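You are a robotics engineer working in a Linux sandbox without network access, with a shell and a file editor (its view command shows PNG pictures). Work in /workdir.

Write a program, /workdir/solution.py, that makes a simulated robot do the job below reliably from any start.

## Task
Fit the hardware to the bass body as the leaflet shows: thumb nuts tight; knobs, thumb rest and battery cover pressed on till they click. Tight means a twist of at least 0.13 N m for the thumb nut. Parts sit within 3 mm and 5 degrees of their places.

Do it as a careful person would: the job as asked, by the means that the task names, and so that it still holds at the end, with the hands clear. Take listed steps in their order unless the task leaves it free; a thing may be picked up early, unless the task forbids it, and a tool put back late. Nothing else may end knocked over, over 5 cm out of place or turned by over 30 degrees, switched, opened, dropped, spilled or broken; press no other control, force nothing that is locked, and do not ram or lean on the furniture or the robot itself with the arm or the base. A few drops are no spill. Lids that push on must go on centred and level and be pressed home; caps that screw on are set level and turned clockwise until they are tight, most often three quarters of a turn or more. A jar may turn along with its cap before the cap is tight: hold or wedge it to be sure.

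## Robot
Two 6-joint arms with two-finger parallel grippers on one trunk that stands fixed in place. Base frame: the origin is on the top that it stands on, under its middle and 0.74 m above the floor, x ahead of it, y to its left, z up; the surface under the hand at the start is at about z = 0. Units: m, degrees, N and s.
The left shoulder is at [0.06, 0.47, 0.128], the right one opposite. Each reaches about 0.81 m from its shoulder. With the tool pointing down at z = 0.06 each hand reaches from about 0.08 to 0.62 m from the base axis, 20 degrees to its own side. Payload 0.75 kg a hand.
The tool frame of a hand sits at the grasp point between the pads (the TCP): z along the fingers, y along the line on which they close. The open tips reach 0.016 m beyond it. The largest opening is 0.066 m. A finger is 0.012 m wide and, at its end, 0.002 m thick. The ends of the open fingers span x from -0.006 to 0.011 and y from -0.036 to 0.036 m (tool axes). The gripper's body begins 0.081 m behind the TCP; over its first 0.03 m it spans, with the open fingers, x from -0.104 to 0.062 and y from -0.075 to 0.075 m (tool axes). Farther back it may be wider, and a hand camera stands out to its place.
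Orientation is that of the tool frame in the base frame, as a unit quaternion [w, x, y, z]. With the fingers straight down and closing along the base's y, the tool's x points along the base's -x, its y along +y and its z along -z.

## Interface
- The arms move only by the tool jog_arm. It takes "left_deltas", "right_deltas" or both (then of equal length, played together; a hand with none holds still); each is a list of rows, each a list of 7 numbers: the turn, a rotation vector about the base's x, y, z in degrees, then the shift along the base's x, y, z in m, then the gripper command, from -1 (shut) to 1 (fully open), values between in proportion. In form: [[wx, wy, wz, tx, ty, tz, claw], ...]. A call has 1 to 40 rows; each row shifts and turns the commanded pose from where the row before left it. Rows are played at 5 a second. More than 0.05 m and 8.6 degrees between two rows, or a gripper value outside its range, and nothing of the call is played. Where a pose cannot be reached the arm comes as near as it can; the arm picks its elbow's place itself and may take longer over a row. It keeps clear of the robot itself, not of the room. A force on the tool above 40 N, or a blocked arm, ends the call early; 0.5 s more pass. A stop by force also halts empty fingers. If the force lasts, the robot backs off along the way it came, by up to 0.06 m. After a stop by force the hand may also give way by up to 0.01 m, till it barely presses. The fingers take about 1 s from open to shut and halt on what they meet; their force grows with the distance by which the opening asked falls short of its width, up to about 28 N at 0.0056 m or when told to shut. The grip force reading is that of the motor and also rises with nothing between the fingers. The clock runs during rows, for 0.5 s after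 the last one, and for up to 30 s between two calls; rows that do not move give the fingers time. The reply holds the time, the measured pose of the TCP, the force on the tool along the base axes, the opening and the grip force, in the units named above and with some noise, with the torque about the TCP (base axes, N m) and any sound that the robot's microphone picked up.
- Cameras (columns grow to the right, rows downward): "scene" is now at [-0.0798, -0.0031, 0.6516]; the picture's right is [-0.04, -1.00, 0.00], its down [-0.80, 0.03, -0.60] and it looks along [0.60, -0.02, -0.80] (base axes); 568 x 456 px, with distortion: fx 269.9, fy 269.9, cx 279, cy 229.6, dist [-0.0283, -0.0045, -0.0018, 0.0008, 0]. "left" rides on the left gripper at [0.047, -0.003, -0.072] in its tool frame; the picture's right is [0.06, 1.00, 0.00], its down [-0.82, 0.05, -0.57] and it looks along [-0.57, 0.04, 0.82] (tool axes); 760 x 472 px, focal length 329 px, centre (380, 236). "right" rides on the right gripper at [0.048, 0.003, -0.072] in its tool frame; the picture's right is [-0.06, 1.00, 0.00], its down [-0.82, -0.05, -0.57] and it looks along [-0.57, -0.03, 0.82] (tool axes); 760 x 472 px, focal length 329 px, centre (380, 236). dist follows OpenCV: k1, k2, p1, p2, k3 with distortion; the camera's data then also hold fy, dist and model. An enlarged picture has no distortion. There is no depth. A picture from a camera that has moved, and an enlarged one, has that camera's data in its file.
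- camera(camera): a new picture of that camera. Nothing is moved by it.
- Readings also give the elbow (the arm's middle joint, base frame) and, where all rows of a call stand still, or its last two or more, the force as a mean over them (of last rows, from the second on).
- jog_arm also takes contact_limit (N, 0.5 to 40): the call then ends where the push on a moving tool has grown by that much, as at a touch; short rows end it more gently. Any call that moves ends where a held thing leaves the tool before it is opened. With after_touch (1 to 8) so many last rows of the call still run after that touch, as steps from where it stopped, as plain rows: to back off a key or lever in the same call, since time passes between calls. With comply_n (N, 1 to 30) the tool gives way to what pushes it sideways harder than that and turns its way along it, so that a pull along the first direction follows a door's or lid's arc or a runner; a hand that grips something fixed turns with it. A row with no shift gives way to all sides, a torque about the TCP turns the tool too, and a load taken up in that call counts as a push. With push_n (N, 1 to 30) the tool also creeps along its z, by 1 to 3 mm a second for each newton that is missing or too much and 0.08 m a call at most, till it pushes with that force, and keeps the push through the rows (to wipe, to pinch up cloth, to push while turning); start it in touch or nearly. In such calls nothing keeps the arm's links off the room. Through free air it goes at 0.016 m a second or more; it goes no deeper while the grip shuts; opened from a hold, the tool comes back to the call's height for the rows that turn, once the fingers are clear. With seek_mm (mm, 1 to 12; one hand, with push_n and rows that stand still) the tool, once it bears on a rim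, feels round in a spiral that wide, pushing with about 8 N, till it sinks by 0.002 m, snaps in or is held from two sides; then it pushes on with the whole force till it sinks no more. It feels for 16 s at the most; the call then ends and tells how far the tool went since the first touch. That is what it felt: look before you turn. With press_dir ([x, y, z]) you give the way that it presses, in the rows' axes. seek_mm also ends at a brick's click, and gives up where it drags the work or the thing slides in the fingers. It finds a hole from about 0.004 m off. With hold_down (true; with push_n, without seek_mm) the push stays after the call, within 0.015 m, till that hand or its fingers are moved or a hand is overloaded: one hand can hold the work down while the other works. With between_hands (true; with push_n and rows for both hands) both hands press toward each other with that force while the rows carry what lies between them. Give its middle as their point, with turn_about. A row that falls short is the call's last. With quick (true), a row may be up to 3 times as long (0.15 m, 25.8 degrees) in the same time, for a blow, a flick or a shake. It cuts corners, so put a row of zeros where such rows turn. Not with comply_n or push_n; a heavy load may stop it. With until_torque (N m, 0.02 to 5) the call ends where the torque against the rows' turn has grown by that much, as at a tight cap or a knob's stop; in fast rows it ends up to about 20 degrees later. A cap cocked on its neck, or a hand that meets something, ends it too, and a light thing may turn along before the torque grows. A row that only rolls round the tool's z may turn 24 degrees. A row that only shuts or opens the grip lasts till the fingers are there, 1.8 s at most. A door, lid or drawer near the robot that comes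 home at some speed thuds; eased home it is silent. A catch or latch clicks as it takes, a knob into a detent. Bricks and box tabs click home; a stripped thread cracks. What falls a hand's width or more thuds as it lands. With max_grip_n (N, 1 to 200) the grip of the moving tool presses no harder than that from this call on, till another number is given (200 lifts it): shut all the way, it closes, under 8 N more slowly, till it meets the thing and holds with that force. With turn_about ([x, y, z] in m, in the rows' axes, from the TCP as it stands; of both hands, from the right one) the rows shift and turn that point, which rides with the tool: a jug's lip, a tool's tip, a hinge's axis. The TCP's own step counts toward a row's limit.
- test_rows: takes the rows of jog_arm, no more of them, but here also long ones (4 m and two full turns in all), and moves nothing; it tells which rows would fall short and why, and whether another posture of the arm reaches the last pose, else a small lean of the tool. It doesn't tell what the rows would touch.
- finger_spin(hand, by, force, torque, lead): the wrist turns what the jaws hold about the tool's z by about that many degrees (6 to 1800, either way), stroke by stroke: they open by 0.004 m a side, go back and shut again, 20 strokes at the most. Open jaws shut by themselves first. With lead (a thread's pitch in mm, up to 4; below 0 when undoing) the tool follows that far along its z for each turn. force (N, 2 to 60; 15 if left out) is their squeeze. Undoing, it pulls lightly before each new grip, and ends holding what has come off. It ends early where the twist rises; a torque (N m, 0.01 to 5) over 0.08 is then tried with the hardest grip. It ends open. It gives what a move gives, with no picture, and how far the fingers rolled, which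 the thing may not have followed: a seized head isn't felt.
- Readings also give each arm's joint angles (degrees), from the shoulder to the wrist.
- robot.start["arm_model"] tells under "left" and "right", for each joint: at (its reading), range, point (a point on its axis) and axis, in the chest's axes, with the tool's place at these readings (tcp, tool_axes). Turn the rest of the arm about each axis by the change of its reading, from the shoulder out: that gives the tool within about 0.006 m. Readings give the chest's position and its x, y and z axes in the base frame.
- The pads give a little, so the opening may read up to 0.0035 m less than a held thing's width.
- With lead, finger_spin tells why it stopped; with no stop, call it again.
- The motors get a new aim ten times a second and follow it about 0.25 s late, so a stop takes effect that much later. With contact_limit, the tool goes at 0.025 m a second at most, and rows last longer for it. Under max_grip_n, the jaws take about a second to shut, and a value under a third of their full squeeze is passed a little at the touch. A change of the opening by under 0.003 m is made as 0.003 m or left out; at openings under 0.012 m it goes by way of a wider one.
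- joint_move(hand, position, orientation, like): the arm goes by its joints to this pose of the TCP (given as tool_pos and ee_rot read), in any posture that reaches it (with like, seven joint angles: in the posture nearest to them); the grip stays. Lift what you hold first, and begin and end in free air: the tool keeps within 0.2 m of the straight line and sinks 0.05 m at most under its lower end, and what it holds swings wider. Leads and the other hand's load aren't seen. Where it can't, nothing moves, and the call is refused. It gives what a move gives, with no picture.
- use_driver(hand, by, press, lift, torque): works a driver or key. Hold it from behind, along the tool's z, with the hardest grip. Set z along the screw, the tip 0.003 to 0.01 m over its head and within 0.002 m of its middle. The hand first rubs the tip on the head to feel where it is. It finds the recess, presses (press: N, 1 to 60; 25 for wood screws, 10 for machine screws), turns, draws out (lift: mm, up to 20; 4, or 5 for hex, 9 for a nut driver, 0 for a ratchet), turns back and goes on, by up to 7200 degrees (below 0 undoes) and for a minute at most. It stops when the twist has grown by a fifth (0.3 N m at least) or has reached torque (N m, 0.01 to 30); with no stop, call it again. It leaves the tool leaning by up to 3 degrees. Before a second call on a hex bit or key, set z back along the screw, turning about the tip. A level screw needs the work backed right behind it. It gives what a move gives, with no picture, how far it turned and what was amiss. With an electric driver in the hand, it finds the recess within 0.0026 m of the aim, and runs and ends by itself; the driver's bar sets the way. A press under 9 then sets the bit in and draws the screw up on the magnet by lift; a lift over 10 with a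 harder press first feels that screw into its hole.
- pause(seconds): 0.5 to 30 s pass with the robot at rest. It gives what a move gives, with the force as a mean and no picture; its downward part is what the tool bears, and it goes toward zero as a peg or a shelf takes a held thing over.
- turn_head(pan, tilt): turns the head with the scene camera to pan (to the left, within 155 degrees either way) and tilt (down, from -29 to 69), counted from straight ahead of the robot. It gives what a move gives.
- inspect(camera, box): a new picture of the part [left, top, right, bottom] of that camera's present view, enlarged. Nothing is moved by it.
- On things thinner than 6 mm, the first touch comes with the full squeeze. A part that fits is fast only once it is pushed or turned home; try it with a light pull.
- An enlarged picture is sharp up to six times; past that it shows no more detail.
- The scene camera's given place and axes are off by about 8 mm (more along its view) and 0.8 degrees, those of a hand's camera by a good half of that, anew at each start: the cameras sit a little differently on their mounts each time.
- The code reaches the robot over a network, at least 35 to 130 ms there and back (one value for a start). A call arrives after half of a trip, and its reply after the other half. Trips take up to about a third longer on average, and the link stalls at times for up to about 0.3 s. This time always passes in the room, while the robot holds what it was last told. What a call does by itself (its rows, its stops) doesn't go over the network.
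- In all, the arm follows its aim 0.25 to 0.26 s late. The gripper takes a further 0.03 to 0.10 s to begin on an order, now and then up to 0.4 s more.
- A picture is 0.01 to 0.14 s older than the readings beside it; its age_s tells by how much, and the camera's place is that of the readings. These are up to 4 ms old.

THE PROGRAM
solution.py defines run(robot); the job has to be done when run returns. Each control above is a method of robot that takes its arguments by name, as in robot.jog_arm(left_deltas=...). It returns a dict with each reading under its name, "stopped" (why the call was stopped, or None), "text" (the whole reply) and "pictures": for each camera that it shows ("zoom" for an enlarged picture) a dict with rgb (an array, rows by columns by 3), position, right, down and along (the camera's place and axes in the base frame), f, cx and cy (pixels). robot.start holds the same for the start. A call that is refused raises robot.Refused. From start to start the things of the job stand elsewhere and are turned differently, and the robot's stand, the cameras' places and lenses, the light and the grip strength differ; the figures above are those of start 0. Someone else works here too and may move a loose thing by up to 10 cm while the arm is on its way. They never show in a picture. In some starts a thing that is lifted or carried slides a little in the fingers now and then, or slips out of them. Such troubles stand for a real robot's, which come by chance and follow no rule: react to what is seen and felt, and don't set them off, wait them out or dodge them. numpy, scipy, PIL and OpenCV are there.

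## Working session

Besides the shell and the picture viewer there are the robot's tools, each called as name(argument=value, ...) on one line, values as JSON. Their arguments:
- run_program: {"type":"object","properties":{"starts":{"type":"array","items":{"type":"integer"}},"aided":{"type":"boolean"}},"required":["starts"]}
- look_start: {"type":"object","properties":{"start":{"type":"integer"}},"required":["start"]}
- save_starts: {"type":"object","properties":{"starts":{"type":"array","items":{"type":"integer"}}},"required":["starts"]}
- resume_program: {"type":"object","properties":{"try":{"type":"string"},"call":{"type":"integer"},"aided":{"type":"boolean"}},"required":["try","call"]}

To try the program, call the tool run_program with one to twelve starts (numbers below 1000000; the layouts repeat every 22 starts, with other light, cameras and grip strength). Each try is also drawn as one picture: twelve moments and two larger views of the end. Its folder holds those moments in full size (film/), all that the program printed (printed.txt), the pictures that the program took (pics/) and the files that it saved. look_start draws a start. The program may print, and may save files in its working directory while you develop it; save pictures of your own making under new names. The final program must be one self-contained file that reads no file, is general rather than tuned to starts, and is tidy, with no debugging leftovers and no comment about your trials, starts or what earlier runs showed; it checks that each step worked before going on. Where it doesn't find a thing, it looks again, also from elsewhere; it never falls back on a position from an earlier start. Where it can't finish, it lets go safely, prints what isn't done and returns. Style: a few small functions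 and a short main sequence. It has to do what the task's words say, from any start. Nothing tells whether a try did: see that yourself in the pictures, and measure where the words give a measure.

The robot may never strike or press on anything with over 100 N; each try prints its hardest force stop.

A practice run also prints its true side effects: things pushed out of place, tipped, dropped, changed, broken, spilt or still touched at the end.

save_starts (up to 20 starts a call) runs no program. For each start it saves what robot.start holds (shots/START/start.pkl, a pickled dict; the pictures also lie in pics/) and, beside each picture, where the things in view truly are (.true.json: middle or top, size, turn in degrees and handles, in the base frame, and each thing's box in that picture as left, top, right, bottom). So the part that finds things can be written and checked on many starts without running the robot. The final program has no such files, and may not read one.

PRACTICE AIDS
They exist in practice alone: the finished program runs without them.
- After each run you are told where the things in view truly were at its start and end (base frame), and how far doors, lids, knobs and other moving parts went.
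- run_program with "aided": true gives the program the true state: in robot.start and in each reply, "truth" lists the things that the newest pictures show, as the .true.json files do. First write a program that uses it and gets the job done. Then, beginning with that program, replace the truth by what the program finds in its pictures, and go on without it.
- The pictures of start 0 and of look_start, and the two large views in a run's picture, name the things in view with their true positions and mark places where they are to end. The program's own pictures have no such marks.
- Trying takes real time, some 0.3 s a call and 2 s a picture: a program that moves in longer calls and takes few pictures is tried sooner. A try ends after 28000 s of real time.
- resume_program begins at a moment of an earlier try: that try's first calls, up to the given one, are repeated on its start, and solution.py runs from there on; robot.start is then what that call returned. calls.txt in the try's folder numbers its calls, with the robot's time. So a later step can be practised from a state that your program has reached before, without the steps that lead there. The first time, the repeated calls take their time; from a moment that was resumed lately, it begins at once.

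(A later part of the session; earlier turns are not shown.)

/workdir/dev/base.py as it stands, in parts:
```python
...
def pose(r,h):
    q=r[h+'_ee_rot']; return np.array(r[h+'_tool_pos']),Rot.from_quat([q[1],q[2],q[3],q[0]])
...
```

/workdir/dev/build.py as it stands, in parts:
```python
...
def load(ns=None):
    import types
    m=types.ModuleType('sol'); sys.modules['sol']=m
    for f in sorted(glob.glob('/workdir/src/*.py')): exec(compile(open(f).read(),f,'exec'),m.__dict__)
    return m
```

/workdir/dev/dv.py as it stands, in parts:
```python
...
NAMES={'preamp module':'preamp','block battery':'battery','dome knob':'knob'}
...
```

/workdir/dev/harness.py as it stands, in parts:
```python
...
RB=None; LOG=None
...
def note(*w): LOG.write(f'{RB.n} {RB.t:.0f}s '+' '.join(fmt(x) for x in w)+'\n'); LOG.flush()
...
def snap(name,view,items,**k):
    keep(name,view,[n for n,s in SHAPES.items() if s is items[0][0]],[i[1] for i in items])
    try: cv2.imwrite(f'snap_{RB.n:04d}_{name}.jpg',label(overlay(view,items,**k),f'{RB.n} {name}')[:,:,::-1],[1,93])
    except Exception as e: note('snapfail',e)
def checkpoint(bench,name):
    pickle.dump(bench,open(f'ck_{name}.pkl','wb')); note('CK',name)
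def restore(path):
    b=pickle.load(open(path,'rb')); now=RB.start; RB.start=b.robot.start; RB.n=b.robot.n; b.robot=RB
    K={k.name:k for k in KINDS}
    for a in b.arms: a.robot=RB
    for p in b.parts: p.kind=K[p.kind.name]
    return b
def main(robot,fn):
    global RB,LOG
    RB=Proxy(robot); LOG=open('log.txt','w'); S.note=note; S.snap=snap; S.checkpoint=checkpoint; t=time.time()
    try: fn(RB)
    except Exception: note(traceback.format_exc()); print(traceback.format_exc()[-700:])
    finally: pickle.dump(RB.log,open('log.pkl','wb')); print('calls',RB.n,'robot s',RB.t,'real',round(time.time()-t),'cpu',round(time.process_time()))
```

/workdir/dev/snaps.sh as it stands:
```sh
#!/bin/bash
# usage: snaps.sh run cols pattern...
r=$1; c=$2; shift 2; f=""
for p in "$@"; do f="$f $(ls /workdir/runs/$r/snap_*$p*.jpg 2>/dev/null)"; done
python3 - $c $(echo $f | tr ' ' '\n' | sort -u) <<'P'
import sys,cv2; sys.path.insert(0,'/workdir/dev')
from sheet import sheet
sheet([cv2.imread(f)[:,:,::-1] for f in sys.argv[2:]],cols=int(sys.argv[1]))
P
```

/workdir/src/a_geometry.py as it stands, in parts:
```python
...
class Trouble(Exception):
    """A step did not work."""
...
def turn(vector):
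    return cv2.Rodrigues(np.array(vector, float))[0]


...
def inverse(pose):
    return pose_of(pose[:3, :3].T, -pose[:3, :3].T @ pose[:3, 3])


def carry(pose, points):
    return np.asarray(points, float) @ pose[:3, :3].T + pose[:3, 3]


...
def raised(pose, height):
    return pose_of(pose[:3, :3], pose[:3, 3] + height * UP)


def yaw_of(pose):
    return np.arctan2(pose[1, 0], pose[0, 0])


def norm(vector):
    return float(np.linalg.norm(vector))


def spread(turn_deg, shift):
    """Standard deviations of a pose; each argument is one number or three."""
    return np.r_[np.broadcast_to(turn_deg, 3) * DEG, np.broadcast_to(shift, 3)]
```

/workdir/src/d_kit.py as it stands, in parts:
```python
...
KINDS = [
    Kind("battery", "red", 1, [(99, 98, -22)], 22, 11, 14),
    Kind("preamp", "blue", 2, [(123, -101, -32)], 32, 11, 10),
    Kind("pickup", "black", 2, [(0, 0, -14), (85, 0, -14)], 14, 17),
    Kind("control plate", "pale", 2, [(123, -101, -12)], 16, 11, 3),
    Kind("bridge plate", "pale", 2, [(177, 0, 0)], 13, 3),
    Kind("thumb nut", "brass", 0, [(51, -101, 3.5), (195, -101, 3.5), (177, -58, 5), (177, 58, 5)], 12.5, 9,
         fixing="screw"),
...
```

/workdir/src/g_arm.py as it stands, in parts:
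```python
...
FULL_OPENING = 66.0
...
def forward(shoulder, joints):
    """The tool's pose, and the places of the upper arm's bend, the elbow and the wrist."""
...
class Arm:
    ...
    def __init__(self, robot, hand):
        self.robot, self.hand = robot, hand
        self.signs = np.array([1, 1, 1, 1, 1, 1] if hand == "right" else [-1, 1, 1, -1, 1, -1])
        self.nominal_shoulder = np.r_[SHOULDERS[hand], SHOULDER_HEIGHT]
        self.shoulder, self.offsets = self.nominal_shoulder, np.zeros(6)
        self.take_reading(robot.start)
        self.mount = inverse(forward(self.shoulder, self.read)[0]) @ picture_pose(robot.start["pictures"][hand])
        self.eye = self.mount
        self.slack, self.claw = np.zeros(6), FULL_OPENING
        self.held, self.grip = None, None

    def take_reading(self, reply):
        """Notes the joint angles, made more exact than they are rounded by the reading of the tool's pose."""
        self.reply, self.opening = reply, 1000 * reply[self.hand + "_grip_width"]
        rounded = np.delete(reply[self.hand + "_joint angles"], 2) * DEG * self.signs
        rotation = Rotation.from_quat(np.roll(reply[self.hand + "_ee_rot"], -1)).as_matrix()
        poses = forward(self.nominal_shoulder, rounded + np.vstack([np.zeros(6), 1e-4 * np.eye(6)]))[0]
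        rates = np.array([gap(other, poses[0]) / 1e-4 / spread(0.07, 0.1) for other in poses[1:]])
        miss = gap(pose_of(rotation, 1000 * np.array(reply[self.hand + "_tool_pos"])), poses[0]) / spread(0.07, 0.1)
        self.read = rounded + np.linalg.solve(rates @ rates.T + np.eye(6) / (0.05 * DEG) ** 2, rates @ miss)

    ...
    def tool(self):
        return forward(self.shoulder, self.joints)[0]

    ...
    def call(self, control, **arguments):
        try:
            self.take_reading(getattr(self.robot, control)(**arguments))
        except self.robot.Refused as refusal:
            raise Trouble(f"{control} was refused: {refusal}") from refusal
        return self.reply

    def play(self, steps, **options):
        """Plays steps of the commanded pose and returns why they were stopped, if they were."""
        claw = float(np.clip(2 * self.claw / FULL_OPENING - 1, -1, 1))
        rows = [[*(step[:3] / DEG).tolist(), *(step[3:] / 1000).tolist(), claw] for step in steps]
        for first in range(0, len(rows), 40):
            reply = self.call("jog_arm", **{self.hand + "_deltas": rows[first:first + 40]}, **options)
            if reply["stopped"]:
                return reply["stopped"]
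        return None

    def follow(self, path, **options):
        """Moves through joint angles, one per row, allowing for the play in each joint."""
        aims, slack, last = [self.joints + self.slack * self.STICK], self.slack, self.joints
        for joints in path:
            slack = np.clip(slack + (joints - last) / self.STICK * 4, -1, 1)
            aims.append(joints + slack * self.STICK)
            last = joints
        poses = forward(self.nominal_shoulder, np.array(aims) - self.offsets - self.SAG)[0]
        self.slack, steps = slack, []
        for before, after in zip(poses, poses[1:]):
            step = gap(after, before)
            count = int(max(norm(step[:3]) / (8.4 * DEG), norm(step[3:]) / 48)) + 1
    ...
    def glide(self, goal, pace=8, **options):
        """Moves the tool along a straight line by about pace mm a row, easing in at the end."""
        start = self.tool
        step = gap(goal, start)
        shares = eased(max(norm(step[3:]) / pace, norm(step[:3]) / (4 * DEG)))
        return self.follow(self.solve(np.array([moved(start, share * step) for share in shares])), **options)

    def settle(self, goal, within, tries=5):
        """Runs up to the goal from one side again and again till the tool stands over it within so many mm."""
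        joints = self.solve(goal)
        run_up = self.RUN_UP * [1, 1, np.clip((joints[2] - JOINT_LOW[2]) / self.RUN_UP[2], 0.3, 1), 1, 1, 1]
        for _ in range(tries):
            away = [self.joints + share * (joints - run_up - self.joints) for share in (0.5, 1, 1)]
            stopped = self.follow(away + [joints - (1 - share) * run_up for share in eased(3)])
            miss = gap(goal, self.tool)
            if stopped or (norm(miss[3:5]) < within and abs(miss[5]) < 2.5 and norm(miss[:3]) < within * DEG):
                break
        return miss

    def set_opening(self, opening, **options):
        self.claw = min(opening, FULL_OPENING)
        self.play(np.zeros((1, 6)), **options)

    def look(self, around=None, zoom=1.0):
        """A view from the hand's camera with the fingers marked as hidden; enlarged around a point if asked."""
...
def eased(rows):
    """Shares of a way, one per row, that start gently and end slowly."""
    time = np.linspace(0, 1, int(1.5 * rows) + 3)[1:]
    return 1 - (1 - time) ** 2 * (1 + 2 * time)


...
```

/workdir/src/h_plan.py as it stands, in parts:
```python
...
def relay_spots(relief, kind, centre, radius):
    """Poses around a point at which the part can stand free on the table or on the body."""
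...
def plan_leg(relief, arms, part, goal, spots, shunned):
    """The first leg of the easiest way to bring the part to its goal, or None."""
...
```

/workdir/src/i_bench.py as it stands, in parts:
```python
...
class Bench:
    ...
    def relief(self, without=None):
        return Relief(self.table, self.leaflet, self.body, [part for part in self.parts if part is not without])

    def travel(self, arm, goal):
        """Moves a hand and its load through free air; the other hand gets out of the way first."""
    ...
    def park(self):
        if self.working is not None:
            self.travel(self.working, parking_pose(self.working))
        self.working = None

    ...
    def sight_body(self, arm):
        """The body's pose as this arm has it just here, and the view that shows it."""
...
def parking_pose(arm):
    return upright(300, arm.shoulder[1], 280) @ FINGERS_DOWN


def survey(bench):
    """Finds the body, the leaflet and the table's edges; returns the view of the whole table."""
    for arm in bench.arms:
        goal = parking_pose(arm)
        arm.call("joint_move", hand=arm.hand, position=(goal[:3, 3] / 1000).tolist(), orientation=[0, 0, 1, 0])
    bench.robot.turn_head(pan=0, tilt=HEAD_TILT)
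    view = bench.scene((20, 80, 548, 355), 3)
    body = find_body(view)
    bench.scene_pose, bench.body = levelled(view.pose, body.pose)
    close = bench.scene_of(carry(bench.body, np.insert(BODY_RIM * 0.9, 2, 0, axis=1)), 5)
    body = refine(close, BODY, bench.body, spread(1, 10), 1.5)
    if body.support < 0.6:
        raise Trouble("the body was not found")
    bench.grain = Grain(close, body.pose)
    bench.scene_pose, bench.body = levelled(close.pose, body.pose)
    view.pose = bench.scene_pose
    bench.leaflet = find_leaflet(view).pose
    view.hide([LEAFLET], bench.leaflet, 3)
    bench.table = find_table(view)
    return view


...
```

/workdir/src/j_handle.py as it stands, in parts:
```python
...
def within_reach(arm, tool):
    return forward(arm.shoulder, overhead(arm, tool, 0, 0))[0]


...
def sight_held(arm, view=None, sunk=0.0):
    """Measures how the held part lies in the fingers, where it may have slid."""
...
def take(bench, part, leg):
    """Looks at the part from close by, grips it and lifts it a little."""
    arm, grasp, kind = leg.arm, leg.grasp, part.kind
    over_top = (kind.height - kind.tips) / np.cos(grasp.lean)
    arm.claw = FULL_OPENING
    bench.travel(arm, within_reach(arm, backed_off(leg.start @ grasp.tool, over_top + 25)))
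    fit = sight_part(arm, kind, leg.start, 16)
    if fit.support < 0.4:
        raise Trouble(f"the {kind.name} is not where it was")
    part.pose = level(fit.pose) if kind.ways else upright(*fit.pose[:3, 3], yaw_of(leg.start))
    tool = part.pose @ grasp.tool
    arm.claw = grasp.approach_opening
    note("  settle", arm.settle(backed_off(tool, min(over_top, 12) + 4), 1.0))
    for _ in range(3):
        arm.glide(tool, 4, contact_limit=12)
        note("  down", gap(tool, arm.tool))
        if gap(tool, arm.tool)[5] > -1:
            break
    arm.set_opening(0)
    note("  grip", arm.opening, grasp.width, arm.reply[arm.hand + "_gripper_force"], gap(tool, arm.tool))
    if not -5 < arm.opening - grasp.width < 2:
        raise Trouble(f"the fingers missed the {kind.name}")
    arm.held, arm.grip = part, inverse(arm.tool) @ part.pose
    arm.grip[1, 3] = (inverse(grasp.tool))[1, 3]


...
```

```bash
cd /workdir; bash dev/snaps.sh 015_start26 6 part held end; cat dev/sheet.py; cat dev/dims.py | head -60
```

```text
import sys,cv2,numpy as np
def sheet(files,out='/tmp/a.png',cols=3,scale=1.0,gamma=1.0,crop=None):
    ims=[]
    for f in files:
        im=cv2.imread(f) if isinstance(f,str) else np.ascontiguousarray(f[:,:,::-1])
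        if crop: im=im[crop[1]:crop[3],crop[0]:crop[2]]
        im=(255*(im/255.)**gamma).astype(np.uint8)
        im=cv2.resize(im,None,fx=scale,fy=scale,interpolation=cv2.INTER_AREA if scale<1 else cv2.INTER_CUBIC)
        if isinstance(f,str): cv2.putText(im,f.split('/')[-1][:-4],(3,14),0,0.5,(255,255,255),1)
        ims.append(im)
    h=max(i.shape[0] for i in ims); w=max(i.shape[1] for i in ims); rows=(len(ims)+cols-1)//cols
    W=np.zeros((rows*h,cols*w,3),np.uint8)
    for k,i in enumerate(ims): W[k//cols*h:k//cols*h+i.shape[0],k%cols*w:k%cols*w+i.shape[1]]=i
    cv2.imwrite(out,W)
if __name__=='__main__':
    sheet(sys.argv[4:],cols=int(sys.argv[1]),scale=float(sys.argv[2]),gamma=float(sys.argv[3]))
from dv import *
M={}
M['pickup']=(lambda t,e:Shape([block(38,100,t['r'],0,28,t['f'])],[circle(t['d'],t['z'],x*t['x'],y*t['y']) for x in (-1,1) for y in (-1.5,-.5,.5,1.5)]),dict(r=3,f=1,d=9,z=28,x=8.5,y=19))
M['preamp module']=(lambda t,e:Shape([block(50,t['w'],t['r'],0,t['h'],t['f'])],[circle(t['d'],t['z'],x*t['x'],0) for x in (-1,1)]),dict(w=26,h=18,r=1.5,f=1,d=9,z=18,x=12))
M['block battery']=(lambda t,e:Shape([block(t['l'],26.4,t['r'],0,t['h'],t['f'],x=-24.2+t['l']/2)],[np.array([(t['b'],-12,t['h']),(t['b'],12,t['h']),(t['b']+1e-3,0,t['h'])])]),dict(l=46,h=17.5,r=1.5,f=1,b=13))
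M['bridge plate']=(lambda t,e:Shape([block(52,138,t['r'],0,t['h'],.5),block(t['W'],t['L'],t['R'],t['h'],12,.7)],[circle(t['d'],t['h'],t['hx'],y*t['hy']) for y in (-1,1)]+[loop(t['pl'],t['pw'],0,12,t['px'],y*t['p']) for y in (-1.5,-.5,.5,1.5)]),dict(r=5,h=4,W=52,L=86,R=2.5,d=7,hx=0,hy=58,pl=31,pw=15,px=0,p=19))
M['saddle']=(lambda t,e:Shape([block(30,t['w'],t['r'],0,t['h'],t['f'])],[loop(t['sl'],t['sw'],0,t['h'])]+[circle(t['d'],t['h'],x*t['x'],y*t['y']) for x in (-1,1) for y in (-1,1)]),dict(w=14,h=17,r=.8,f=.8,sl=27,sw=2,d=2.8,x=8,y=4))
M['control plate']=(lambda t,e:Shape([block(170,38,t['r'],t['b'],t['t'],t['f'])]+[post(t['hd'],t['t'],t['hh'],0,x*t['p']) for x in (-1,0,1)]+[post(t['sd'],t['hh'],32.5,.7,x*t['p']) for x in (-1,0,1)],[circle(t['d'],t['t'],x*t['hx']) for x in (-1,1)]),dict(r=9,b=11,t=16,f=1,hd=11.5,hh=18.5,p=36,sd=6,d=7,hx=72))
M['battery cover']=(lambda t,e:Shape([block(t['L'],t['W'],t['R'],0,t['b']),block(58,36,t['r'],t['b'],t['h'],t['f'])]),dict(L=48,W=26,R=1,b=4,r=3,h=12.5,f=1))
M['thumb rest']=(lambda t,e:Shape([block(52,t['w'],t['r'],0,t['h'],t['f'])],[circle(t['d'],t['h'],x*t['x']) for x in (-1,1)]),dict(w=14,h=15,r=3,f=1.5,d=5.5,x=16))
M['dome knob']=(lambda t,e:Shape([post(19.5,0,t['h'],t['f'])]),dict(h=18,f=3))
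M['thumb nut']=(lambda t,e:Shape([post(t['hd'],0,t['b']),post(22,t['b'],t['h'])],[circle(t['d'],t['h']),circle(21.9,t['h'])]),dict(hd=14,b=6,h=16,d=7))
runs=[D.load('/workdir/runs/005_start0'),D.load('/workdir/runs/008_start2')]
def views(name,make,th):
    out=[]
    for L,V in runs:
        things={}
        for n,k,r in L:
            for t in r.get('truth') or []:
                if t['name']==name: things[tuple(np.round(t['centre'],2))]=t
        for v in V:
            if v['cam']=='scene': continue
            view=View(v['pic'],campose(v['pic'])); h=v['cam']
            view.hide(fingers(v['read'][h+'_grip_width']*1000),toolpose(v['read'],h)@pose_of(None,(-6,1.8,1) if L is runs[1][0] else (0,1.5,-7) if h=='left' else (-4,-2,8)),2)
            for t in things.values():
                P=upright(t['centre'][0]*1000,t['centre'][1]*1000,0,t['yaw']*DEG); d=norm(P[:3,3]-view.pose[:3,3]); sc=view.scale(P[:3,3])
                if not view.shows(view.project(P[:3,3]),50) or sc*max(t['size'])*1000<100 or sc>30 or d>230: continue
                shp=make(th,0); fs=[]
                for z in (-14,-7,0,7,14):
                    for q in search(view,shp,[moved(P,np.r_[0,0,a*DEG,0,0,z]) for a in ((0,) if 'knob' in name or 'nut' in name else (-6,-3,0,3,6))],28,1.5,2):
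                        fs.append(refine(view,shp,q,spread(2.5,8),2.5))
                f=max(fs,key=lambda f:f.strength*f.seen**.5)
                if f.support>.4 and f.seen>.6: out.append([view,f.pose,0])
    return out
ims=[]
for name in M:
    if sys.argv[1:] and not any(a in name for a in sys.argv[1:]): continue
    make,th=M[name]; obs=views(name,make,th); print(name,len(obs))
    if not obs: continue
    th=fit_params(make,th,obs,spread(2.5,8),reach=1.0,rounds=5,sig=dict(r=1,f=.5,R=1))
    obs.sort(key=lambda o:-o[0].scale(o[1][:3,3])); ims+=[overlay(o[0],[(make(th,0),o[1])],360) for o in obs[:2]]
sheet(ims,cols=5)
```

View /tmp/a.png

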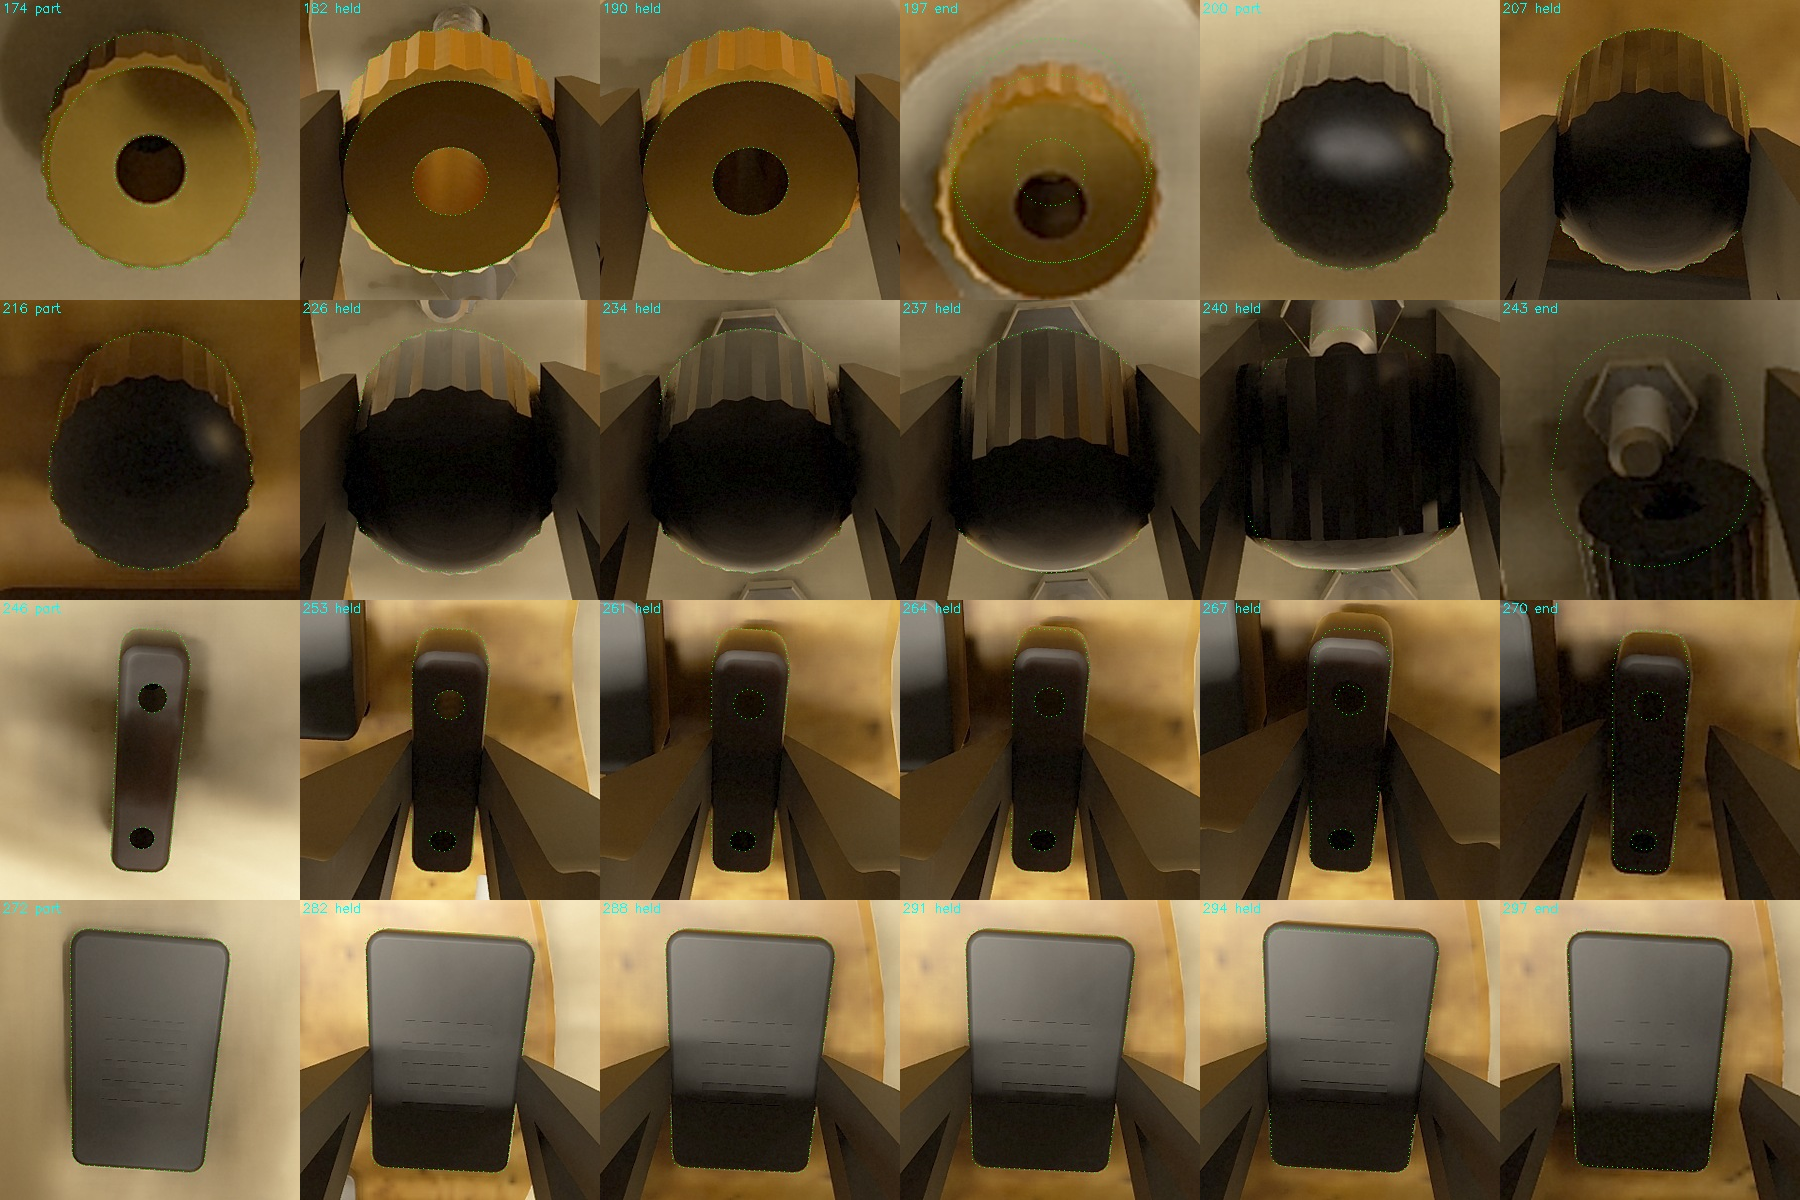

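```bash
cd /workdir; python3 - <<'P'
import pickle,glob
seen={}
for f in sorted(glob.glob('runs/*/log.pkl')):
    try: L=pickle.load(open(f,'rb'))
    except Exception as e: continue
    for e in L:
        try: n,k,r=e
        except Exception: continue
        if not isinstance(r,dict): continue
        for a,b in r.items():
            if a not in seen and not a.startswith(('left_','right_')) and a not in('text','pictures','truth'):
                seen[a]=(f,n,str(b)[:260])
import re
done=set()
for a,b in seen.items():
    key=re.sub(r'\d+','',a)
    if key in done: continue
    done.add(key); print(a,b)
L=pickle.load(open('runs/009_start26/log.pkl','rb'))
for n,k,r in L[:2]: print(n,k,r['time'],r['left_tool_pos'],r['left_ee_rot'],r['right_tool_pos'],r['right_ee_rot'])
L=pickle.load(open('runs/015_start26/log.pkl','rb'))
for n,k,r in L:
    if n=='finger_spin': print(r['text'][:900])
P
cat runs/014_start26/log.txt | cut -c1-200 | tail -30
```

```text
stopped ('runs/003_start0/log.pkl', 'start', 'None')
time ('runs/003_start0/log.pkl', 'start', '0.0')
chest position ('runs/003_start0/log.pkl', 'start', '[0.0002, -0.0001, 0.1279]')
chest axes ('runs/003_start0/log.pkl', 'start', '[[1.0, 0.0004, 0.0], [-0.0004, 1.0, 0.0], [0.0, 0.0, 1.0]]')
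head pan, tilt ('runs/003_start0/log.pkl', 'start', '[-2.2, 53.2]')
arm_model ('runs/003_start0/log.pkl', 'start', "{'left': {'at': [51.39, 15.98, 0.0, 61.49, 0.05, 103.26, 51.36], 'range': [[-175.0, 175.0], [-104.0, 70.0], [0.0, 0.0], [2.0, 178.0], [-175.0, 175.0], [-105.0, 126.0], [-175.0, 175.0]], 'point': [[0.06, 0.47, -0.048], [0.06, 0.47, 0.0], [0.06, 0.47, 0.0], [0.1")
right joints allow a turn about the tool's z of ('runs/003_start0/log.pkl', 'jog_arm', '[150.0, -190.0]')
left joints allow a turn about the tool's z of ('runs/003_start0/log.pkl', 'jog_arm', '[230.0, -110.0]')
taken ('runs/003_start0/log.pkl', 'camera', '')
left hand out of reach, approached as far as the arm can ('runs/003_start0/log.pkl', 'jog_arm', 'row 4 (row 4: the arm is stretched; short by 0.023 m and 0.0 degrees)')
2.66 times; it has an f, cx and cy of its own ('runs/004_start0/log.pkl', 'inspect', '')
the right upper arm leant on something, up to 73 N ('runs/005_start0/log.pkl', 'jog_arm', '')
hardest press of base, trunk or arm so far ('runs/005_start0/log.pkl', 'jog_arm', '71 N')
stops so far ('runs/005_start0/log.pkl', 'jog_arm', '1')
stopped in row 12 (right hand) ('runs/005_start0/log.pkl', 'jog_arm', 'the arm was blocked (upper arm on something outside); the commanded pose is now the measured one')
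the left tool went since the first touch ('runs/010_start26/log.pkl', 'jog_arm', '[-0.0037, 0.0026, 0.0]')
the right tool went since the first touch ('runs/010_start26/log.pkl', 'jog_arm', '[-0.0056, 0.0024, 0.0002]')
fingers rolled ('runs/013_start26/log.pkl', 'finger_spin', '90.0')
strokes ('runs/013_start26/log.pkl', 'finger_spin', '2')
stopped in row 3 (left hand) ('runs/015_start26/log.pkl', 'jog_arm', "the force on the tool changed by as much as was asked; the commanded pose now lies on the row's line, as far along as the tool got")
heard ('runs/015_start26/log.pkl', 'jog_arm', 'snap')
joint_move {'hand': 'left', 'position': [0.3, 0.47, 0.28], 'orientation': [0, 0, 1, 0]} 1.8 [0.3048, 0.4694, 0.2752] [-0.005, -0.001, 1.0, 0.0] [0.3591, -0.2155, 0.2251] [-0.003, -0.001, 1.0, -0.004]
joint_move {'hand': 'right', 'position': [0.3, -0.47, 0.28], 'orientation': [0, 0, 1, 0]} 3.4 [0.3032, 0.4694, 0.2751] [-0.009, 0.0, 1.0, 0.0] [0.3046, -0.4689, 0.2754] [-0.006, -0.001, 1.0, 0.0]
time: 459.1
left_tool_pos: [0.2991, 0.4703, 0.2975]
left_ee_rot: [0.013, 0.049, 0.999, 0.007]
left_contact_force: [0.1, 1.1, -0.1]
left_mean force: [-0.08, 0.07, -0.01]
left_ft_torque: [0.01, 0.03, 0.0]
left_grip_width: 0.0464
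left_gripper_force: 0.1
left_joint angles: [0.6, -22.3, 0.0, 99.0, -0.8, 101.7, -5.2]
left_elbow: [0.001, 0.4709, 0.4281]
right_tool_pos: [0.314, -0.098, 0.0796]
right_ee_rot: [0.039, 0.694, 0.719, 0.016]
right_contact_force: [-0.8, -2.1, -1.4]
right_mean force: [-1.12, -1.93, -0.9]
right_ft_torque: [0.11, -0.1, 0.06]
right_grip_width: 0.0509
right_gripper_force: 0.1
right_joint angles: [57.7, 21.7, 0.0, 89.0, -5.0, 68.5, 147.6]
right_elbow: [0.1489, -0.329, 0.3852]
chest position: [-0.0001, 0.0001, 0.128]
chest axes: [[1.0, 0.0, 0.0], [0.0, 1.0, 0.0], [0.0, 0.0, 1.0]]
head pan, tilt: [0.0, 57.9]
fingers rolled: 451.0
strokes: 8
time: 502.7
left_tool_pos: [0.2991, 0.4703, 0.2975]
left_ee_rot: [0.013, 0.048, 0.999, 0.007]
left_contact_force: [-0.5, -0.6, -0.8]
left_mean force: [0.03, -0.15, 0.09]
left_ft_torque: [0.01, -0.01, 0.0]
left_grip_width: 0.0464
left_gripper_force: 0.0
left_joint angles: [0.6, -22.3, 0.0, 99.0, -0.8, 101.7, -5.2]
left_elbow: [0.001, 0.4709, 0.4281]
right_tool_pos: [0.3143, -0.0979, 0.0817]
right_ee_rot: [0.04, 0.236, 0.971, -0.006]
right_contact_force: [0.6, 1.9, 0.2]
right_mean force: [0.75, 2.63, 3.99]
right_ft_torque: [0.03, 0.03, 0.0]
right_grip_width: 0.0
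right_gripper_force: 22.8
right_joint angles: [57.6, 21.7, 0.0, 88.5, -4.8, 69.0, 86.6]
right_elbow: [0.1489, -0.329, 0.3852]
chest position: [-0.0001, 0.0001, 0.128]
chest axes: [[1.0, 0.0, 0.0], [0.0, 1.0, 0.0], [0.0, 0.0, 1.0]]
head pan, tilt: [0.0, 57.9]
fingers rolled: 241.0
strokes: 4
stopped: the grip shut on nothing
230 497s    hover [1.06 1.05 0.2 ] [-3.4  -3.01  9.55] open 28.80 F [-9.3, -10.2, -3.0]
230 497s   TRUTH [0.438, -0.021, 0.063] -3.00 1 [0.055, 0.072]
232 504s   settle [-0.06  0.08 -0.01] [-0.23 -0.28 -2.05]
234 507s   body 127 [-0.07 -0.03  0.06] [-0.25 -0.2   1.04]
235 507s   held 0.86 0.85 0.81 [ 0.38 -2.91  0.39] [-2.48 -0.26  3.11] [ 0.89 -3.03  0.64] [-2.52 -0.09  3.17]
235 507s    in [ 3.08 -0.77 -0.6 ] [ 0.98  3.77 -2.2 ] open 28.80 F [6.1, 5.8, 12.2]
235 507s   TRUTH [0.442, -0.016, 0.054] -3.00 1 [0.046, 0.063]
238 511s   body 174 [-0.08 -0.07  0.02] [0.17 0.22 0.83]
238 511s   Bk (440.8 -14.9 46.1 -3.0°)
238 511s   TRUTH [0.441, -0.016, 0.054] -4.00 0 [0.045, 0.062]
238 511s saddle right 30.00 16.00 True (441.8 4.1 45.0 -3.0°)
240 516s   sight saddle 0.92 0.43 1.00 [-0.11 -0.36 -3.12] [ 0.87 -0.13  1.99]
241 519s   settle [-0.07  0.15 -0.24] [-0.17 -0.62  0.95]
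242 521s   down [ 0.11 -0.4   0.23] [1.5  0.41 1.31]
243 522s   grip 28.80 30.00 33.20 [ 0.21 -0.35  0.17] [1.4  0.73 1.35]
245 527s    > jog_arm stopped in row 6 (right hand): the held thing left the tool; the commanded pose is now the measured one {'stopped in row 6 (right hand)': 'the held thing left the tool; the comma
245 527s Traceback (most recent call last):
  File "/workdir/dev/harness.py", line 44, in main
    try: fn(RB)
         ~~^^^^
  File "solution.py", line 46, in exp
    if leg.final: insert(b,part,leg); break
                  ~~~~~~^^^^^^^^^^^^
  File "solution.py", line 15, in insert
    if it==0: b.travel(arm,within_reach(arm,raised(leg.goal,k.travel+12)@inverse(arm.grip)))
              ~~~~~~~~^^^^^^^^^^^^^^^^^^^^^^^^^^^^^^^^^^^^^^^^^^^^^^^^^^^^^^^^^^^^^^^^^^^^^^
  File "/workdir/src/i_bench.py", line 44, in travel
    raise Trouble(f"the arm was stopped on its way: {stopped}")
sol.Trouble: the arm was stopped on its way: stopped in row 6 (right hand): the held thing left the tool; the commanded pose is now the measured one
```

```bash
cd /workdir; python3 - <<'P'
import re
s=open('src/g_arm.py').read()
s=s.replace('''        self.held, self.grip = None, None

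''','''        self.held, self.grip = None, None
        self.aimed, self.clicks = self.read_rotation, 0

''')
s=s.replace('''        rotation = Rotation.from_quat(np.roll(reply[self.hand + "_ee_rot"], -1)).as_matrix()
''','''        rotation = self.read_rotation = Rotation.from_quat(np.roll(reply[self.hand + "_ee_rot"], -1)).as_matrix()
''')
s=s.replace('''            raise Trouble(f"{control} was refused: {refusal}") from refusal
        return self.reply

    def play(self, steps, **options):
        """Plays steps of the commanded pose and returns why they were stopped, if they were."""
        claw = float(np.clip(2 * self.claw / FULL_OPENING - 1, -1, 1))
        rows = [[*(step[:3] / DEG).tolist(), *(step[3:] / 1000).tolist(), claw] for step in steps]
        for first in range(0, len(rows), 40):
            reply = self.call("jog_arm", **{self.hand + "_deltas": rows[first:first + 40]}, **options)
            if reply["stopped"]:
                return reply["stopped"]
        return None
''','''            raise Trouble(f"{control} was refused: {refusal}") from refusal
        self.clicks += any(sound in str(self.reply.get("heard")) for sound in ("snap", "click"))
        return self.reply

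    def jump(self, pose):
        """Moves by the joints to a pose, as it is read."""
        orientation = np.roll(Rotation.from_matrix(pose[:3, :3]).as_quat(), 1)
        self.call("joint_move", hand=self.hand, position=(pose[:3, 3] / 1000).tolist(), orientation=orientation.tolist())
        self.aimed = pose[:3, :3]

    def play(self, steps, claws=None, **options):
        """Plays steps of the commanded pose and returns why they were stopped, if they were."""
        claws = np.broadcast_to(self.claw if claws is None else claws, len(steps))
        rows = np.c_[np.array(steps) / spread(1, 1000), np.clip(2 * claws / FULL_OPENING - 1, -1, 1)].tolist()
        for step in steps:
            self.aimed = turn(step[:3]) @ self.aimed
        for first in range(0, len(rows), 40):
            stopped = self.call("jog_arm", **{self.hand + "_deltas": rows[first:first + 40]}, **options)["stopped"]
            if stopped:
                if "the measured one" in stopped:
                    self.aimed = self.read_rotation
                return stopped
        return None
''')
s=s.replace('''        for _ in range(tries):
            away = [self.joints + share * (joints - run_up - self.joints) for share in (0.5, 1, 1)]
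            stopped = self.follow(away + [joints - (1 - share) * run_up for share in eased(3)])
            miss = gap(goal, self.tool)
''','''        for attempt in range(tries):
            gain = 1 if attempt == 0 or norm(miss[3:5]) > 2 else 0.7 / np.sqrt(attempt)
            aim = self.joints + gain * (joints - self.joints)
            away = [self.joints + share * (aim - run_up - self.joints) for share in (0.5, 1, 1)]
            stopped = self.follow(away + [aim - (1 - share) * run_up for share in eased(3)])
            miss = gap(goal, self.tool)
''')
open('src/g_arm.py','w').write(s)
s=open('src/i_bench.py').read()
s=s.replace('''        goal = parking_pose(arm)
        arm.call("joint_move", hand=arm.hand, position=(goal[:3, 3] / 1000).tolist(), orientation=[0, 0, 1, 0])
''','''        arm.jump(parking_pose(arm))
''')
open('src/i_bench.py','w').write(s)
s=open('src/j_handle.py').read()
s=s.replace('''    for _ in range(3):
        arm.glide(tool, 4, contact_limit=12)
        note("  down", gap(tool, arm.tool))
        if gap(tool, arm.tool)[5] > -1:
            break
''','''    for _ in range(2):
        arm.glide(tool, 4)
        note("  down", gap(tool, arm.tool))
        if gap(tool, arm.tool)[5] > -1.5:
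            break
''')
open('src/j_handle.py','w').write(s)
s=open('src/d_kit.py').read()
s=s.replace('''(177, 58, 5)], 12.5, 9,''','''(177, 58, 5)], 12.5, 5.5,''')
open('src/d_kit.py','w').write(s)
P
cat > solution.py <<'P'
import sys; sys.path.insert(0,'/workdir/dev')
import harness as H
from harness import *
def truth(k,pose):
    for t in H.RB.truth or []:
        if NAMES.get(t['name'],t['name'])==k.name and norm(np.array(t['centre'][:2])*1000-pose[:2,3])<10: note('  TRUTH',t['centre'],t['yaw'],t['tilt'],t['foot_top_z'])
def where(b,arm,place,tag):
    B,v=b.sight_body(arm); sight_held(arm,v)
    d=gap(arm.tool@arm.grip,B@place)
    note('  ',tag,d,'open',arm.opening,'F',arm.reply[arm.hand+'_contact_force']); truth(arm.held.kind,B@place); return d,B@place
DOWN=[0,0,-1]
def st(arm,goal,tag):
    t=arm.tool; r=arm.reply; h=arm.hand
    note('    ',tag,'q6',arm.read[5]/DEG,'stud in tool',np.round(carry(inverse(t),goal[:3,3]),2),'axis',np.round(t[:2,2]/DEG,2),'aim-read',np.round((arm.aimed[:,2]-arm.read_rotation[:,2])[:2]/DEG,2),'open',arm.opening,'F',r[h+'_contact_force'],'T',r[h+'_ft_torque'],'g',r[h+'_gripper_force'])
def roll(arm,angle,rate=23.9):
    n=int(abs(angle)/(rate*DEG))+1
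    return [np.r_[arm.aimed[:,2]*angle/n,0,0,0]]*n
def exp(rb):
    b=restore('/workdir/runs/014_start26/ck_bridge_plate.pkl')
    for a in b.arms: a.clicks=0; a.take_reading(a.reply); a.aimed=a.read_rotation
    b.park(); b.arms[1].jump(parking_pose(b.arms[1]))
    k=KINDS[5]; place=k.places[2]
    part=[p for p in b.parts if p.kind is k and p.place is None][0]
    rel=b.relief(part); leg=plan_leg(rel,b.arms,part,b.body@place,lambda:relay_spots(rel,k,(280,0,yaw_of(b.body)),180),[])
    note(k.name,leg.arm.hand,leg.grasp.width,leg.grasp.lean/DEG,leg.final,leg.goal)
    take(b,part,leg); arm=leg.arm
    arm.glide(raised(arm.tool,12),3)
    place=inverse(b.body)@leg.goal; tr=8
    for it in range(4):
        if it==0: b.travel(arm,within_reach(arm,raised(leg.goal,tr+20)@inverse(arm.grip)))
        else: arm.glide(raised(arm.tool,tr+8-d[5]))
        d,goal=where(b,arm,place,'hover')
        note('  settle',arm.settle(raised(goal,tr+2.5)@inverse(arm.grip),0.5,8))
        r=arm.play(np.zeros((5,6)),push_n=3,press_dir=DOWN)
        d,goal=where(b,arm,place,'in')
        if d[5]<tr-1.2: break
    checkpoint(b,'nut_in')
    st(arm,goal,'start')
    for i in range(10):
        ang=160*DEG-arm.read[5]
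        if i==0: r=arm.play(roll(arm,ang),until_torque=0.2,max_grip_n=15,push_n=2,press_dir=DOWN)
        else: r=arm.play(roll(arm,ang/2),until_torque=0.2); st(arm,goal,'mid'); r=r or arm.play(roll(arm,ang/2),until_torque=0.2)
        st(arm,goal,'turned'); B,v=b.sight_body(arm); truth(k,goal); goal=B@place; snap('turn',v,[(k.shape,goal)],half=110)
        if r: break
        arm.set_opening(28); arm.play(roll(arm,-160*DEG-arm.read[5])); st(arm,goal,'back'); arm.set_opening(0); st(arm,goal,'shut')
    checkpoint(b,'nut_tight')
def run(robot): H.main(robot,exp)
P
```

```text
(no output)
```

resume_program(try="014_start26", call=172, aided=true)

```text
start 26: the program ran to its end; ended at 438 s after 45 calls; force stops 0; side effects: bk nut0 is still touched; picture: runs/017_start26/film.png
truly, at the start (base frame, m): bass body middle [0.298, -0.005, 0.028], turned -3.0 degrees; pickup middle [0.541, 0.418, 0.014], turned 111.0 degrees; pickup middle [0.308, 0.289, 0.014], turned -135.0 degrees; preamp module middle [0.349, 0.202, 0.009], turned -163.0 degrees; block battery middle [0.282, 0.438, 0.009], turned -114.0 degrees; bridge plate middle [0.457, -0.282, 0.006], turned 92.0 degrees; saddle middle [0.353, -0.48, 0.009], turned 75.0 degrees; saddle middle [0.151, -0.222, 0.009], turned -117.0 degrees; saddle middle [0.206, -0.242, 0.009], turned -85.0 degrees; saddle middle [0.535, -0.353, 0.009], turned 13.0 degrees; control plate middle [0.227, -0.413, 0.016], turned -109.0 degrees; battery cover middle [0.607, 0.256, 0.006], turned -82.0 degrees; thumb rest middle [0.151, 0.249, 0.008], turned -159.0 degrees; dome knob middle [0.414, 0.358, 0.009], turned -59.0 degrees; dome knob middle [0.552, 0.321, 0.009], turned -28.0 degrees;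 dome knob middle [0.4, 0.45, 0.009], turned -120.0 degrees
truly, at the end (base frame, m): bass body middle [0.298, -0.004, 0.028], turned -3.0 degrees; pickup middle [0.349, -0.004, 0.04], turned -4.0 degrees; pickup middle [0.265, 0.001, 0.04], turned 176.0 degrees; block battery middle [0.369, 0.093, 0.027], turned -4.0 degrees; bridge plate middle [0.441, -0.008, 0.046], turned -4.0 degrees; saddle middle [0.353, -0.48, 0.009], turned 75.0 degrees; saddle middle [0.151, -0.222, 0.009], turned -117.0 degrees; saddle middle [0.206, -0.242, 0.009], turned -85.0 degrees; saddle middle [0.535, -0.353, 0.009], turned 13.0 degrees; control plate middle [0.381, -0.106, 0.044], turned 176.0 degrees; battery cover middle [0.607, 0.256, 0.006], turned -82.0 degrees; thumb rest middle [0.151, 0.249, 0.008], turned -159.0 degrees; dome knob middle [0.414, 0.358, 0.009], turned -59.0 degrees; dome knob middle [0.552, 0.321, 0.009], turned -28.0 degrees; dome knob middle [0.4, 0.45, 0.009], turned -120.0 degrees; thumb nut middle [0.438, -0.067, 0.055], turned 37.0 degrees
calls 217 robot s 438.1 real 82 cpu 4
```

```bash
cd /workdir; cut -c1-230 runs/017_start26/log.txt; bash dev/snaps.sh 017_start26 6 held turn
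```

```text
174 363s thumb nut right 20.20 0.00 True (439.6 -63.2 45.0 -3.0°)
176 366s   sight thumb nut 0.82 0.32 1.00 [-0.04 -0.05 -0.03] [ 0.85 -2.17  5.63]
178 371s   settle [-0.22 -0.07 -0.02] [-0.05  0.63  0.34]
179 373s   down [0.34 0.08 0.18] [ 0.99 -0.49 -0.06]
180 374s   grip 19.80 20.20 32.90 [0.38 0.16 0.18] [ 1.12 -0.46  0.45]
183 383s   body 54 [-0.03 -0.06  0.04] [-0.84  0.39  0.87]
184 383s   held 0.91 0.91 0.82 [0.74 0.37 0.03] [-0.01  0.54  0.95] [0.85 0.39 0.08] [-0.01  0.51  0.96]
184 383s    hover [-2.59  0.77  0.46] [-0.83  0.01 25.47] open 19.80 F [-9.5, -11.2, -2.1]
184 383s   TRUTH [0.438, -0.065, 0.078] -94.00 3 [0.069, 0.087]
188 394s   settle [ 0.3  -0.07  0.24] [ 0.01 -0.19  2.22]
190 396s   body 58 [ 0.12 -0.23 -0.16] [0.21 0.55 0.76]
191 396s   held 0.93 0.93 0.82 [-0.25 -0.02 -0.04] [-0.01  0.04  0.13] [-0.28  0.   -0.1 ] [0.   0.05 0.11]
191 396s    in [-0.18  0.12 -0.1 ] [-0.01  0.11  6.19] open 19.80 F [-0.7, -1.4, 10.2]
191 396s   TRUTH [0.439, -0.065, 0.059] -95.00 0 [0.051, 0.067]
191 396s CK nut_in
191 396s      start q6 51.43 stud in tool [-0.27  0.45 27.82] axis [0.23 0.08] aim-read [0.62 0.66] open 19.80 F [-0.7, -1.4, 10.2] T [-0.03, 0.1, 0.04] g 32.80
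192 398s      turned q6 159.31 stud in tool [-0.14 -0.28 27.45] axis [0.47 0.14] aim-read [0.53 0.6 ] open 20.20 F [1.8, 1.3, 4.6] T [-0.24, 0.03, 0.01] g 17.00
193 398s   body 72 [ 0.07 -0.12  0.33] [ 0.28 -1.63  0.88]
193 398s   TRUTH [0.439, -0.065, 0.059] 157.00 0 [0.051, 0.067]
195 403s      back q6 -159.12 stud in tool [ 1.09  0.74 23.56] axis [ 0.21 -0.22] aim-read [0.59 0.86] open 28.20 F [-7.4, -8.1, -1.5] T [0.14, -0.09, 0.02] g 0.10
196 404s      shut q6 -159.99 stud in tool [ 0.88  0.32 23.54] axis [ 0.14 -0.16] aim-read [0.68 0.86] open 20.20 F [-2.1, -2.0, 3.0] T [0.01, -0.08, 0.0] g 12.40
197 406s      mid q6 -0.41 stud in tool [-0.04 -0.51 23.24] axis [ 0.32 -0.1 ] aim-read [0.49 0.76] open 20.20 F [3.5, 3.1, 4.5] T [-0.05, 0.15, 0.0] g 16.10
198 408s      turned q6 159.41 stud in tool [ 0.03  0.49 21.6 ] axis [ 0.37 -0.14] aim-read [0.56 0.76] open 19.50 F [4.6, 3.2, 1.8] T [-0.11, 0.15, -0.03] g 13.90
199 408s   body 70 [-0.08  0.21 -0.13] [0.23 0.19 1.6 ]
199 408s   TRUTH [0.439, -0.065, 0.058] -148.00 0 [0.05, 0.066]
201 413s      back q6 -158.89 stud in tool [ 1.46 -1.72 20.05] axis [ 0.2  -0.65] aim-read [0.6  1.34] open 28.20 F [-2.7, -6.9, -1.3] T [0.02, -0.08, 0.0] g 0.10
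202 414s      shut q6 -159.69 stud in tool [ 2.27  0.59 20.68] axis [-0.12 -0.38] aim-read [1.   1.07] open 19.50 F [0.4, 0.0, 0.6] T [-0.04, 0.12, 0.04] g 15.90
203 416s      mid q6 -0.09 stud in tool [ 0.17 -0.52 20.9 ] axis [ 0.39 -0.16] aim-read [0.45 0.87] open 19.50 F [-3.2, -4.8, 0.4] T [0.16, -0.15, 0.01] g 15.50
204 418s      turned q6 159.62 stud in tool [ 2.66  0.99 19.98] axis [-0.19 -0.79] aim-read [1.03 1.51] open 19.50 F [2.0, 1.4, 5.5] T [-0.1, 0.08, 0.02] g 15.40
205 418s   body 64 [-0.1   0.37 -0.47] [-0.24  0.34  1.9 ]
205 418s   TRUTH [0.438, -0.066, 0.057] -111.00 0 [0.049, 0.065]
207 423s      back q6 -158.80 stud in tool [ 0.3  -2.17 20.62] axis [-0.04 -0.78] aim-read [0.91 1.54] open 28.20 F [-3.5, -7.2, -1.0] T [0.0, -0.02, 0.0] g 0.00
208 424s      shut q6 -159.67 stud in tool [ 0.54  0.75 20.77] axis [ 0.03 -0.56] aim-read [0.83 1.26] open 19.80 F [2.0, 2.1, 3.7] T [-0.11, 0.08, 0.0] g 15.90
209 426s      mid q6 -0.47 stud in tool [ 0.09 -0.81 20.62] axis [-0.   -0.45] aim-read [0.81 1.16] open 19.50 F [1.0, 2.0, 1.3] T [-0.1, 0.05, 0.03] g 15.30
210 428s      turned q6 159.14 stud in tool [ 0.13  0.76 20.27] axis [-0.06 -0.64] aim-read [0.92 1.43] open 19.50 F [-4.3, -6.7, -0.5] T [0.04, -0.03, 0.02] g 15.00
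211 428s   body 64 [-0.12  0.17  0.27] [-0.28 -0.58  1.74]
211 428s   TRUTH [0.438, -0.066, 0.056] -73.00 0 [0.048, 0.064]
213 433s      back q6 -157.88 stud in tool [-1.53 -3.55 18.02] axis [ 0.24 -0.64] aim-read [0.64 1.39] open 27.50 F [3.2, -1.0, -2.3] T [-0.22, 0.01, -0.36] g 0.10
214 434s      shut q6 -158.50 stud in tool [-0.41 -0.39 17.98] axis [ 0.1  -0.67] aim-read [0.72 1.38] open 19.50 F [4.2, 3.5, 0.3] T [-0.06, 0.06, -0.28] g 12.70
215 436s      mid q6 -1.29 stud in tool [-2.99 -0.54 17.2 ] axis [-0.57 -1.21] aim-read [1.32 1.89] open 19.50 F [1.3, -0.3, 4.0] T [-0.23, 0.13, 0.02] g 12.60
216 438s    > jog_arm stopped in row 6 (right hand): the torque grew by the amount asked; the commanded pose is now the measured one {'stopped in row 6 (right hand)': 'the torque grew by the amount asked; the commanded pose is now
216 438s      turned q6 84.49 stud in tool [-1.12  1.3  17.19] axis [-0.25 -0.89] aim-read [0. 0.] open 19.50 F [-1.5, -1.8, -1.0] T [-0.05, 0.02, 0.0] g 16.40
217 438s   body 31 [ 0.08 -0.47 -0.59] [-0.14  1.65 -0.12]
217 438s   TRUTH [0.438, -0.067, 0.055] 37.00 0 [0.047, 0.063]
217 438s CK nut_tight
```

```bash
cd /workdir; python3 - <<'P'
s=open('solution.py').read()
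i=s.index('def exp(rb)')
s=s[:i]+'''def exp(rb):
    b=restore('/workdir/runs/017_start26/ck_nut_in.pkl'); arm=b.arms[1]; part=arm.held; k=part.kind; place=k.places[2]; goal=b.body@place
    st(arm,goal,'start')
    poses=forward(arm.nominal_shoulder,np.array([arm.joints+arm.slack*arm.STICK,arm.joints])-arm.offsets-arm.SAG)[0]; rel=gap(poses[1],poses[0]); note('relax',rel,arm.slack)
    arm.play([rel]); arm.slack*=0; st(arm,goal,'relaxed')
    foot=6.2
    for i in range(12):
        q0=arm.read[5]; ang=160*DEG-q0
        r=arm.play(roll(arm,ang),until_torque=0.1,max_grip_n=15); foot-=(arm.read[5]-q0)/2/np.pi
        st(arm,goal,'turned'); B,v=b.sight_body(arm); truth(k,goal); goal=B@place; snap('turn',v,[(k.shape,raised(goal,foot))],half=110); note('foot',foot)
        if r: break
        arm.claw=29; arm.play([np.zeros(6)]*3+roll(arm,-160*DEG-arm.read[5])); st(arm,goal,'back')
        want=goal[:3,3]+UP*(max(foot+5.5,9)+15.5); miss=want-arm.tool[:3,3]; ax=np.cross(arm.tool[:3,2],-goal[:3,2])
        arm.claw=0; arm.play([np.r_[0.5*ax,0.7*miss]]+[np.zeros(6)]*4); st(arm,goal,'shut')
    checkpoint(b,'nut_tight')
    for g in (15,200):
        arm.claw=29; arm.play([np.zeros(6)]*3+roll(arm,-60*DEG-arm.read[5])); arm.claw=0; arm.play(np.zeros((6,6)),max_grip_n=g); st(arm,goal,'shut')
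        for i in range(12):
            arm.play(roll(arm,5*DEG)+[np.zeros(6)]*2); st(arm,goal,'wind'); arm.look(); truth(k,goal)
def run(robot): H.main(robot,exp)
'''
open('solution.py','w').write(s)
P
```

```text
(no output)
```

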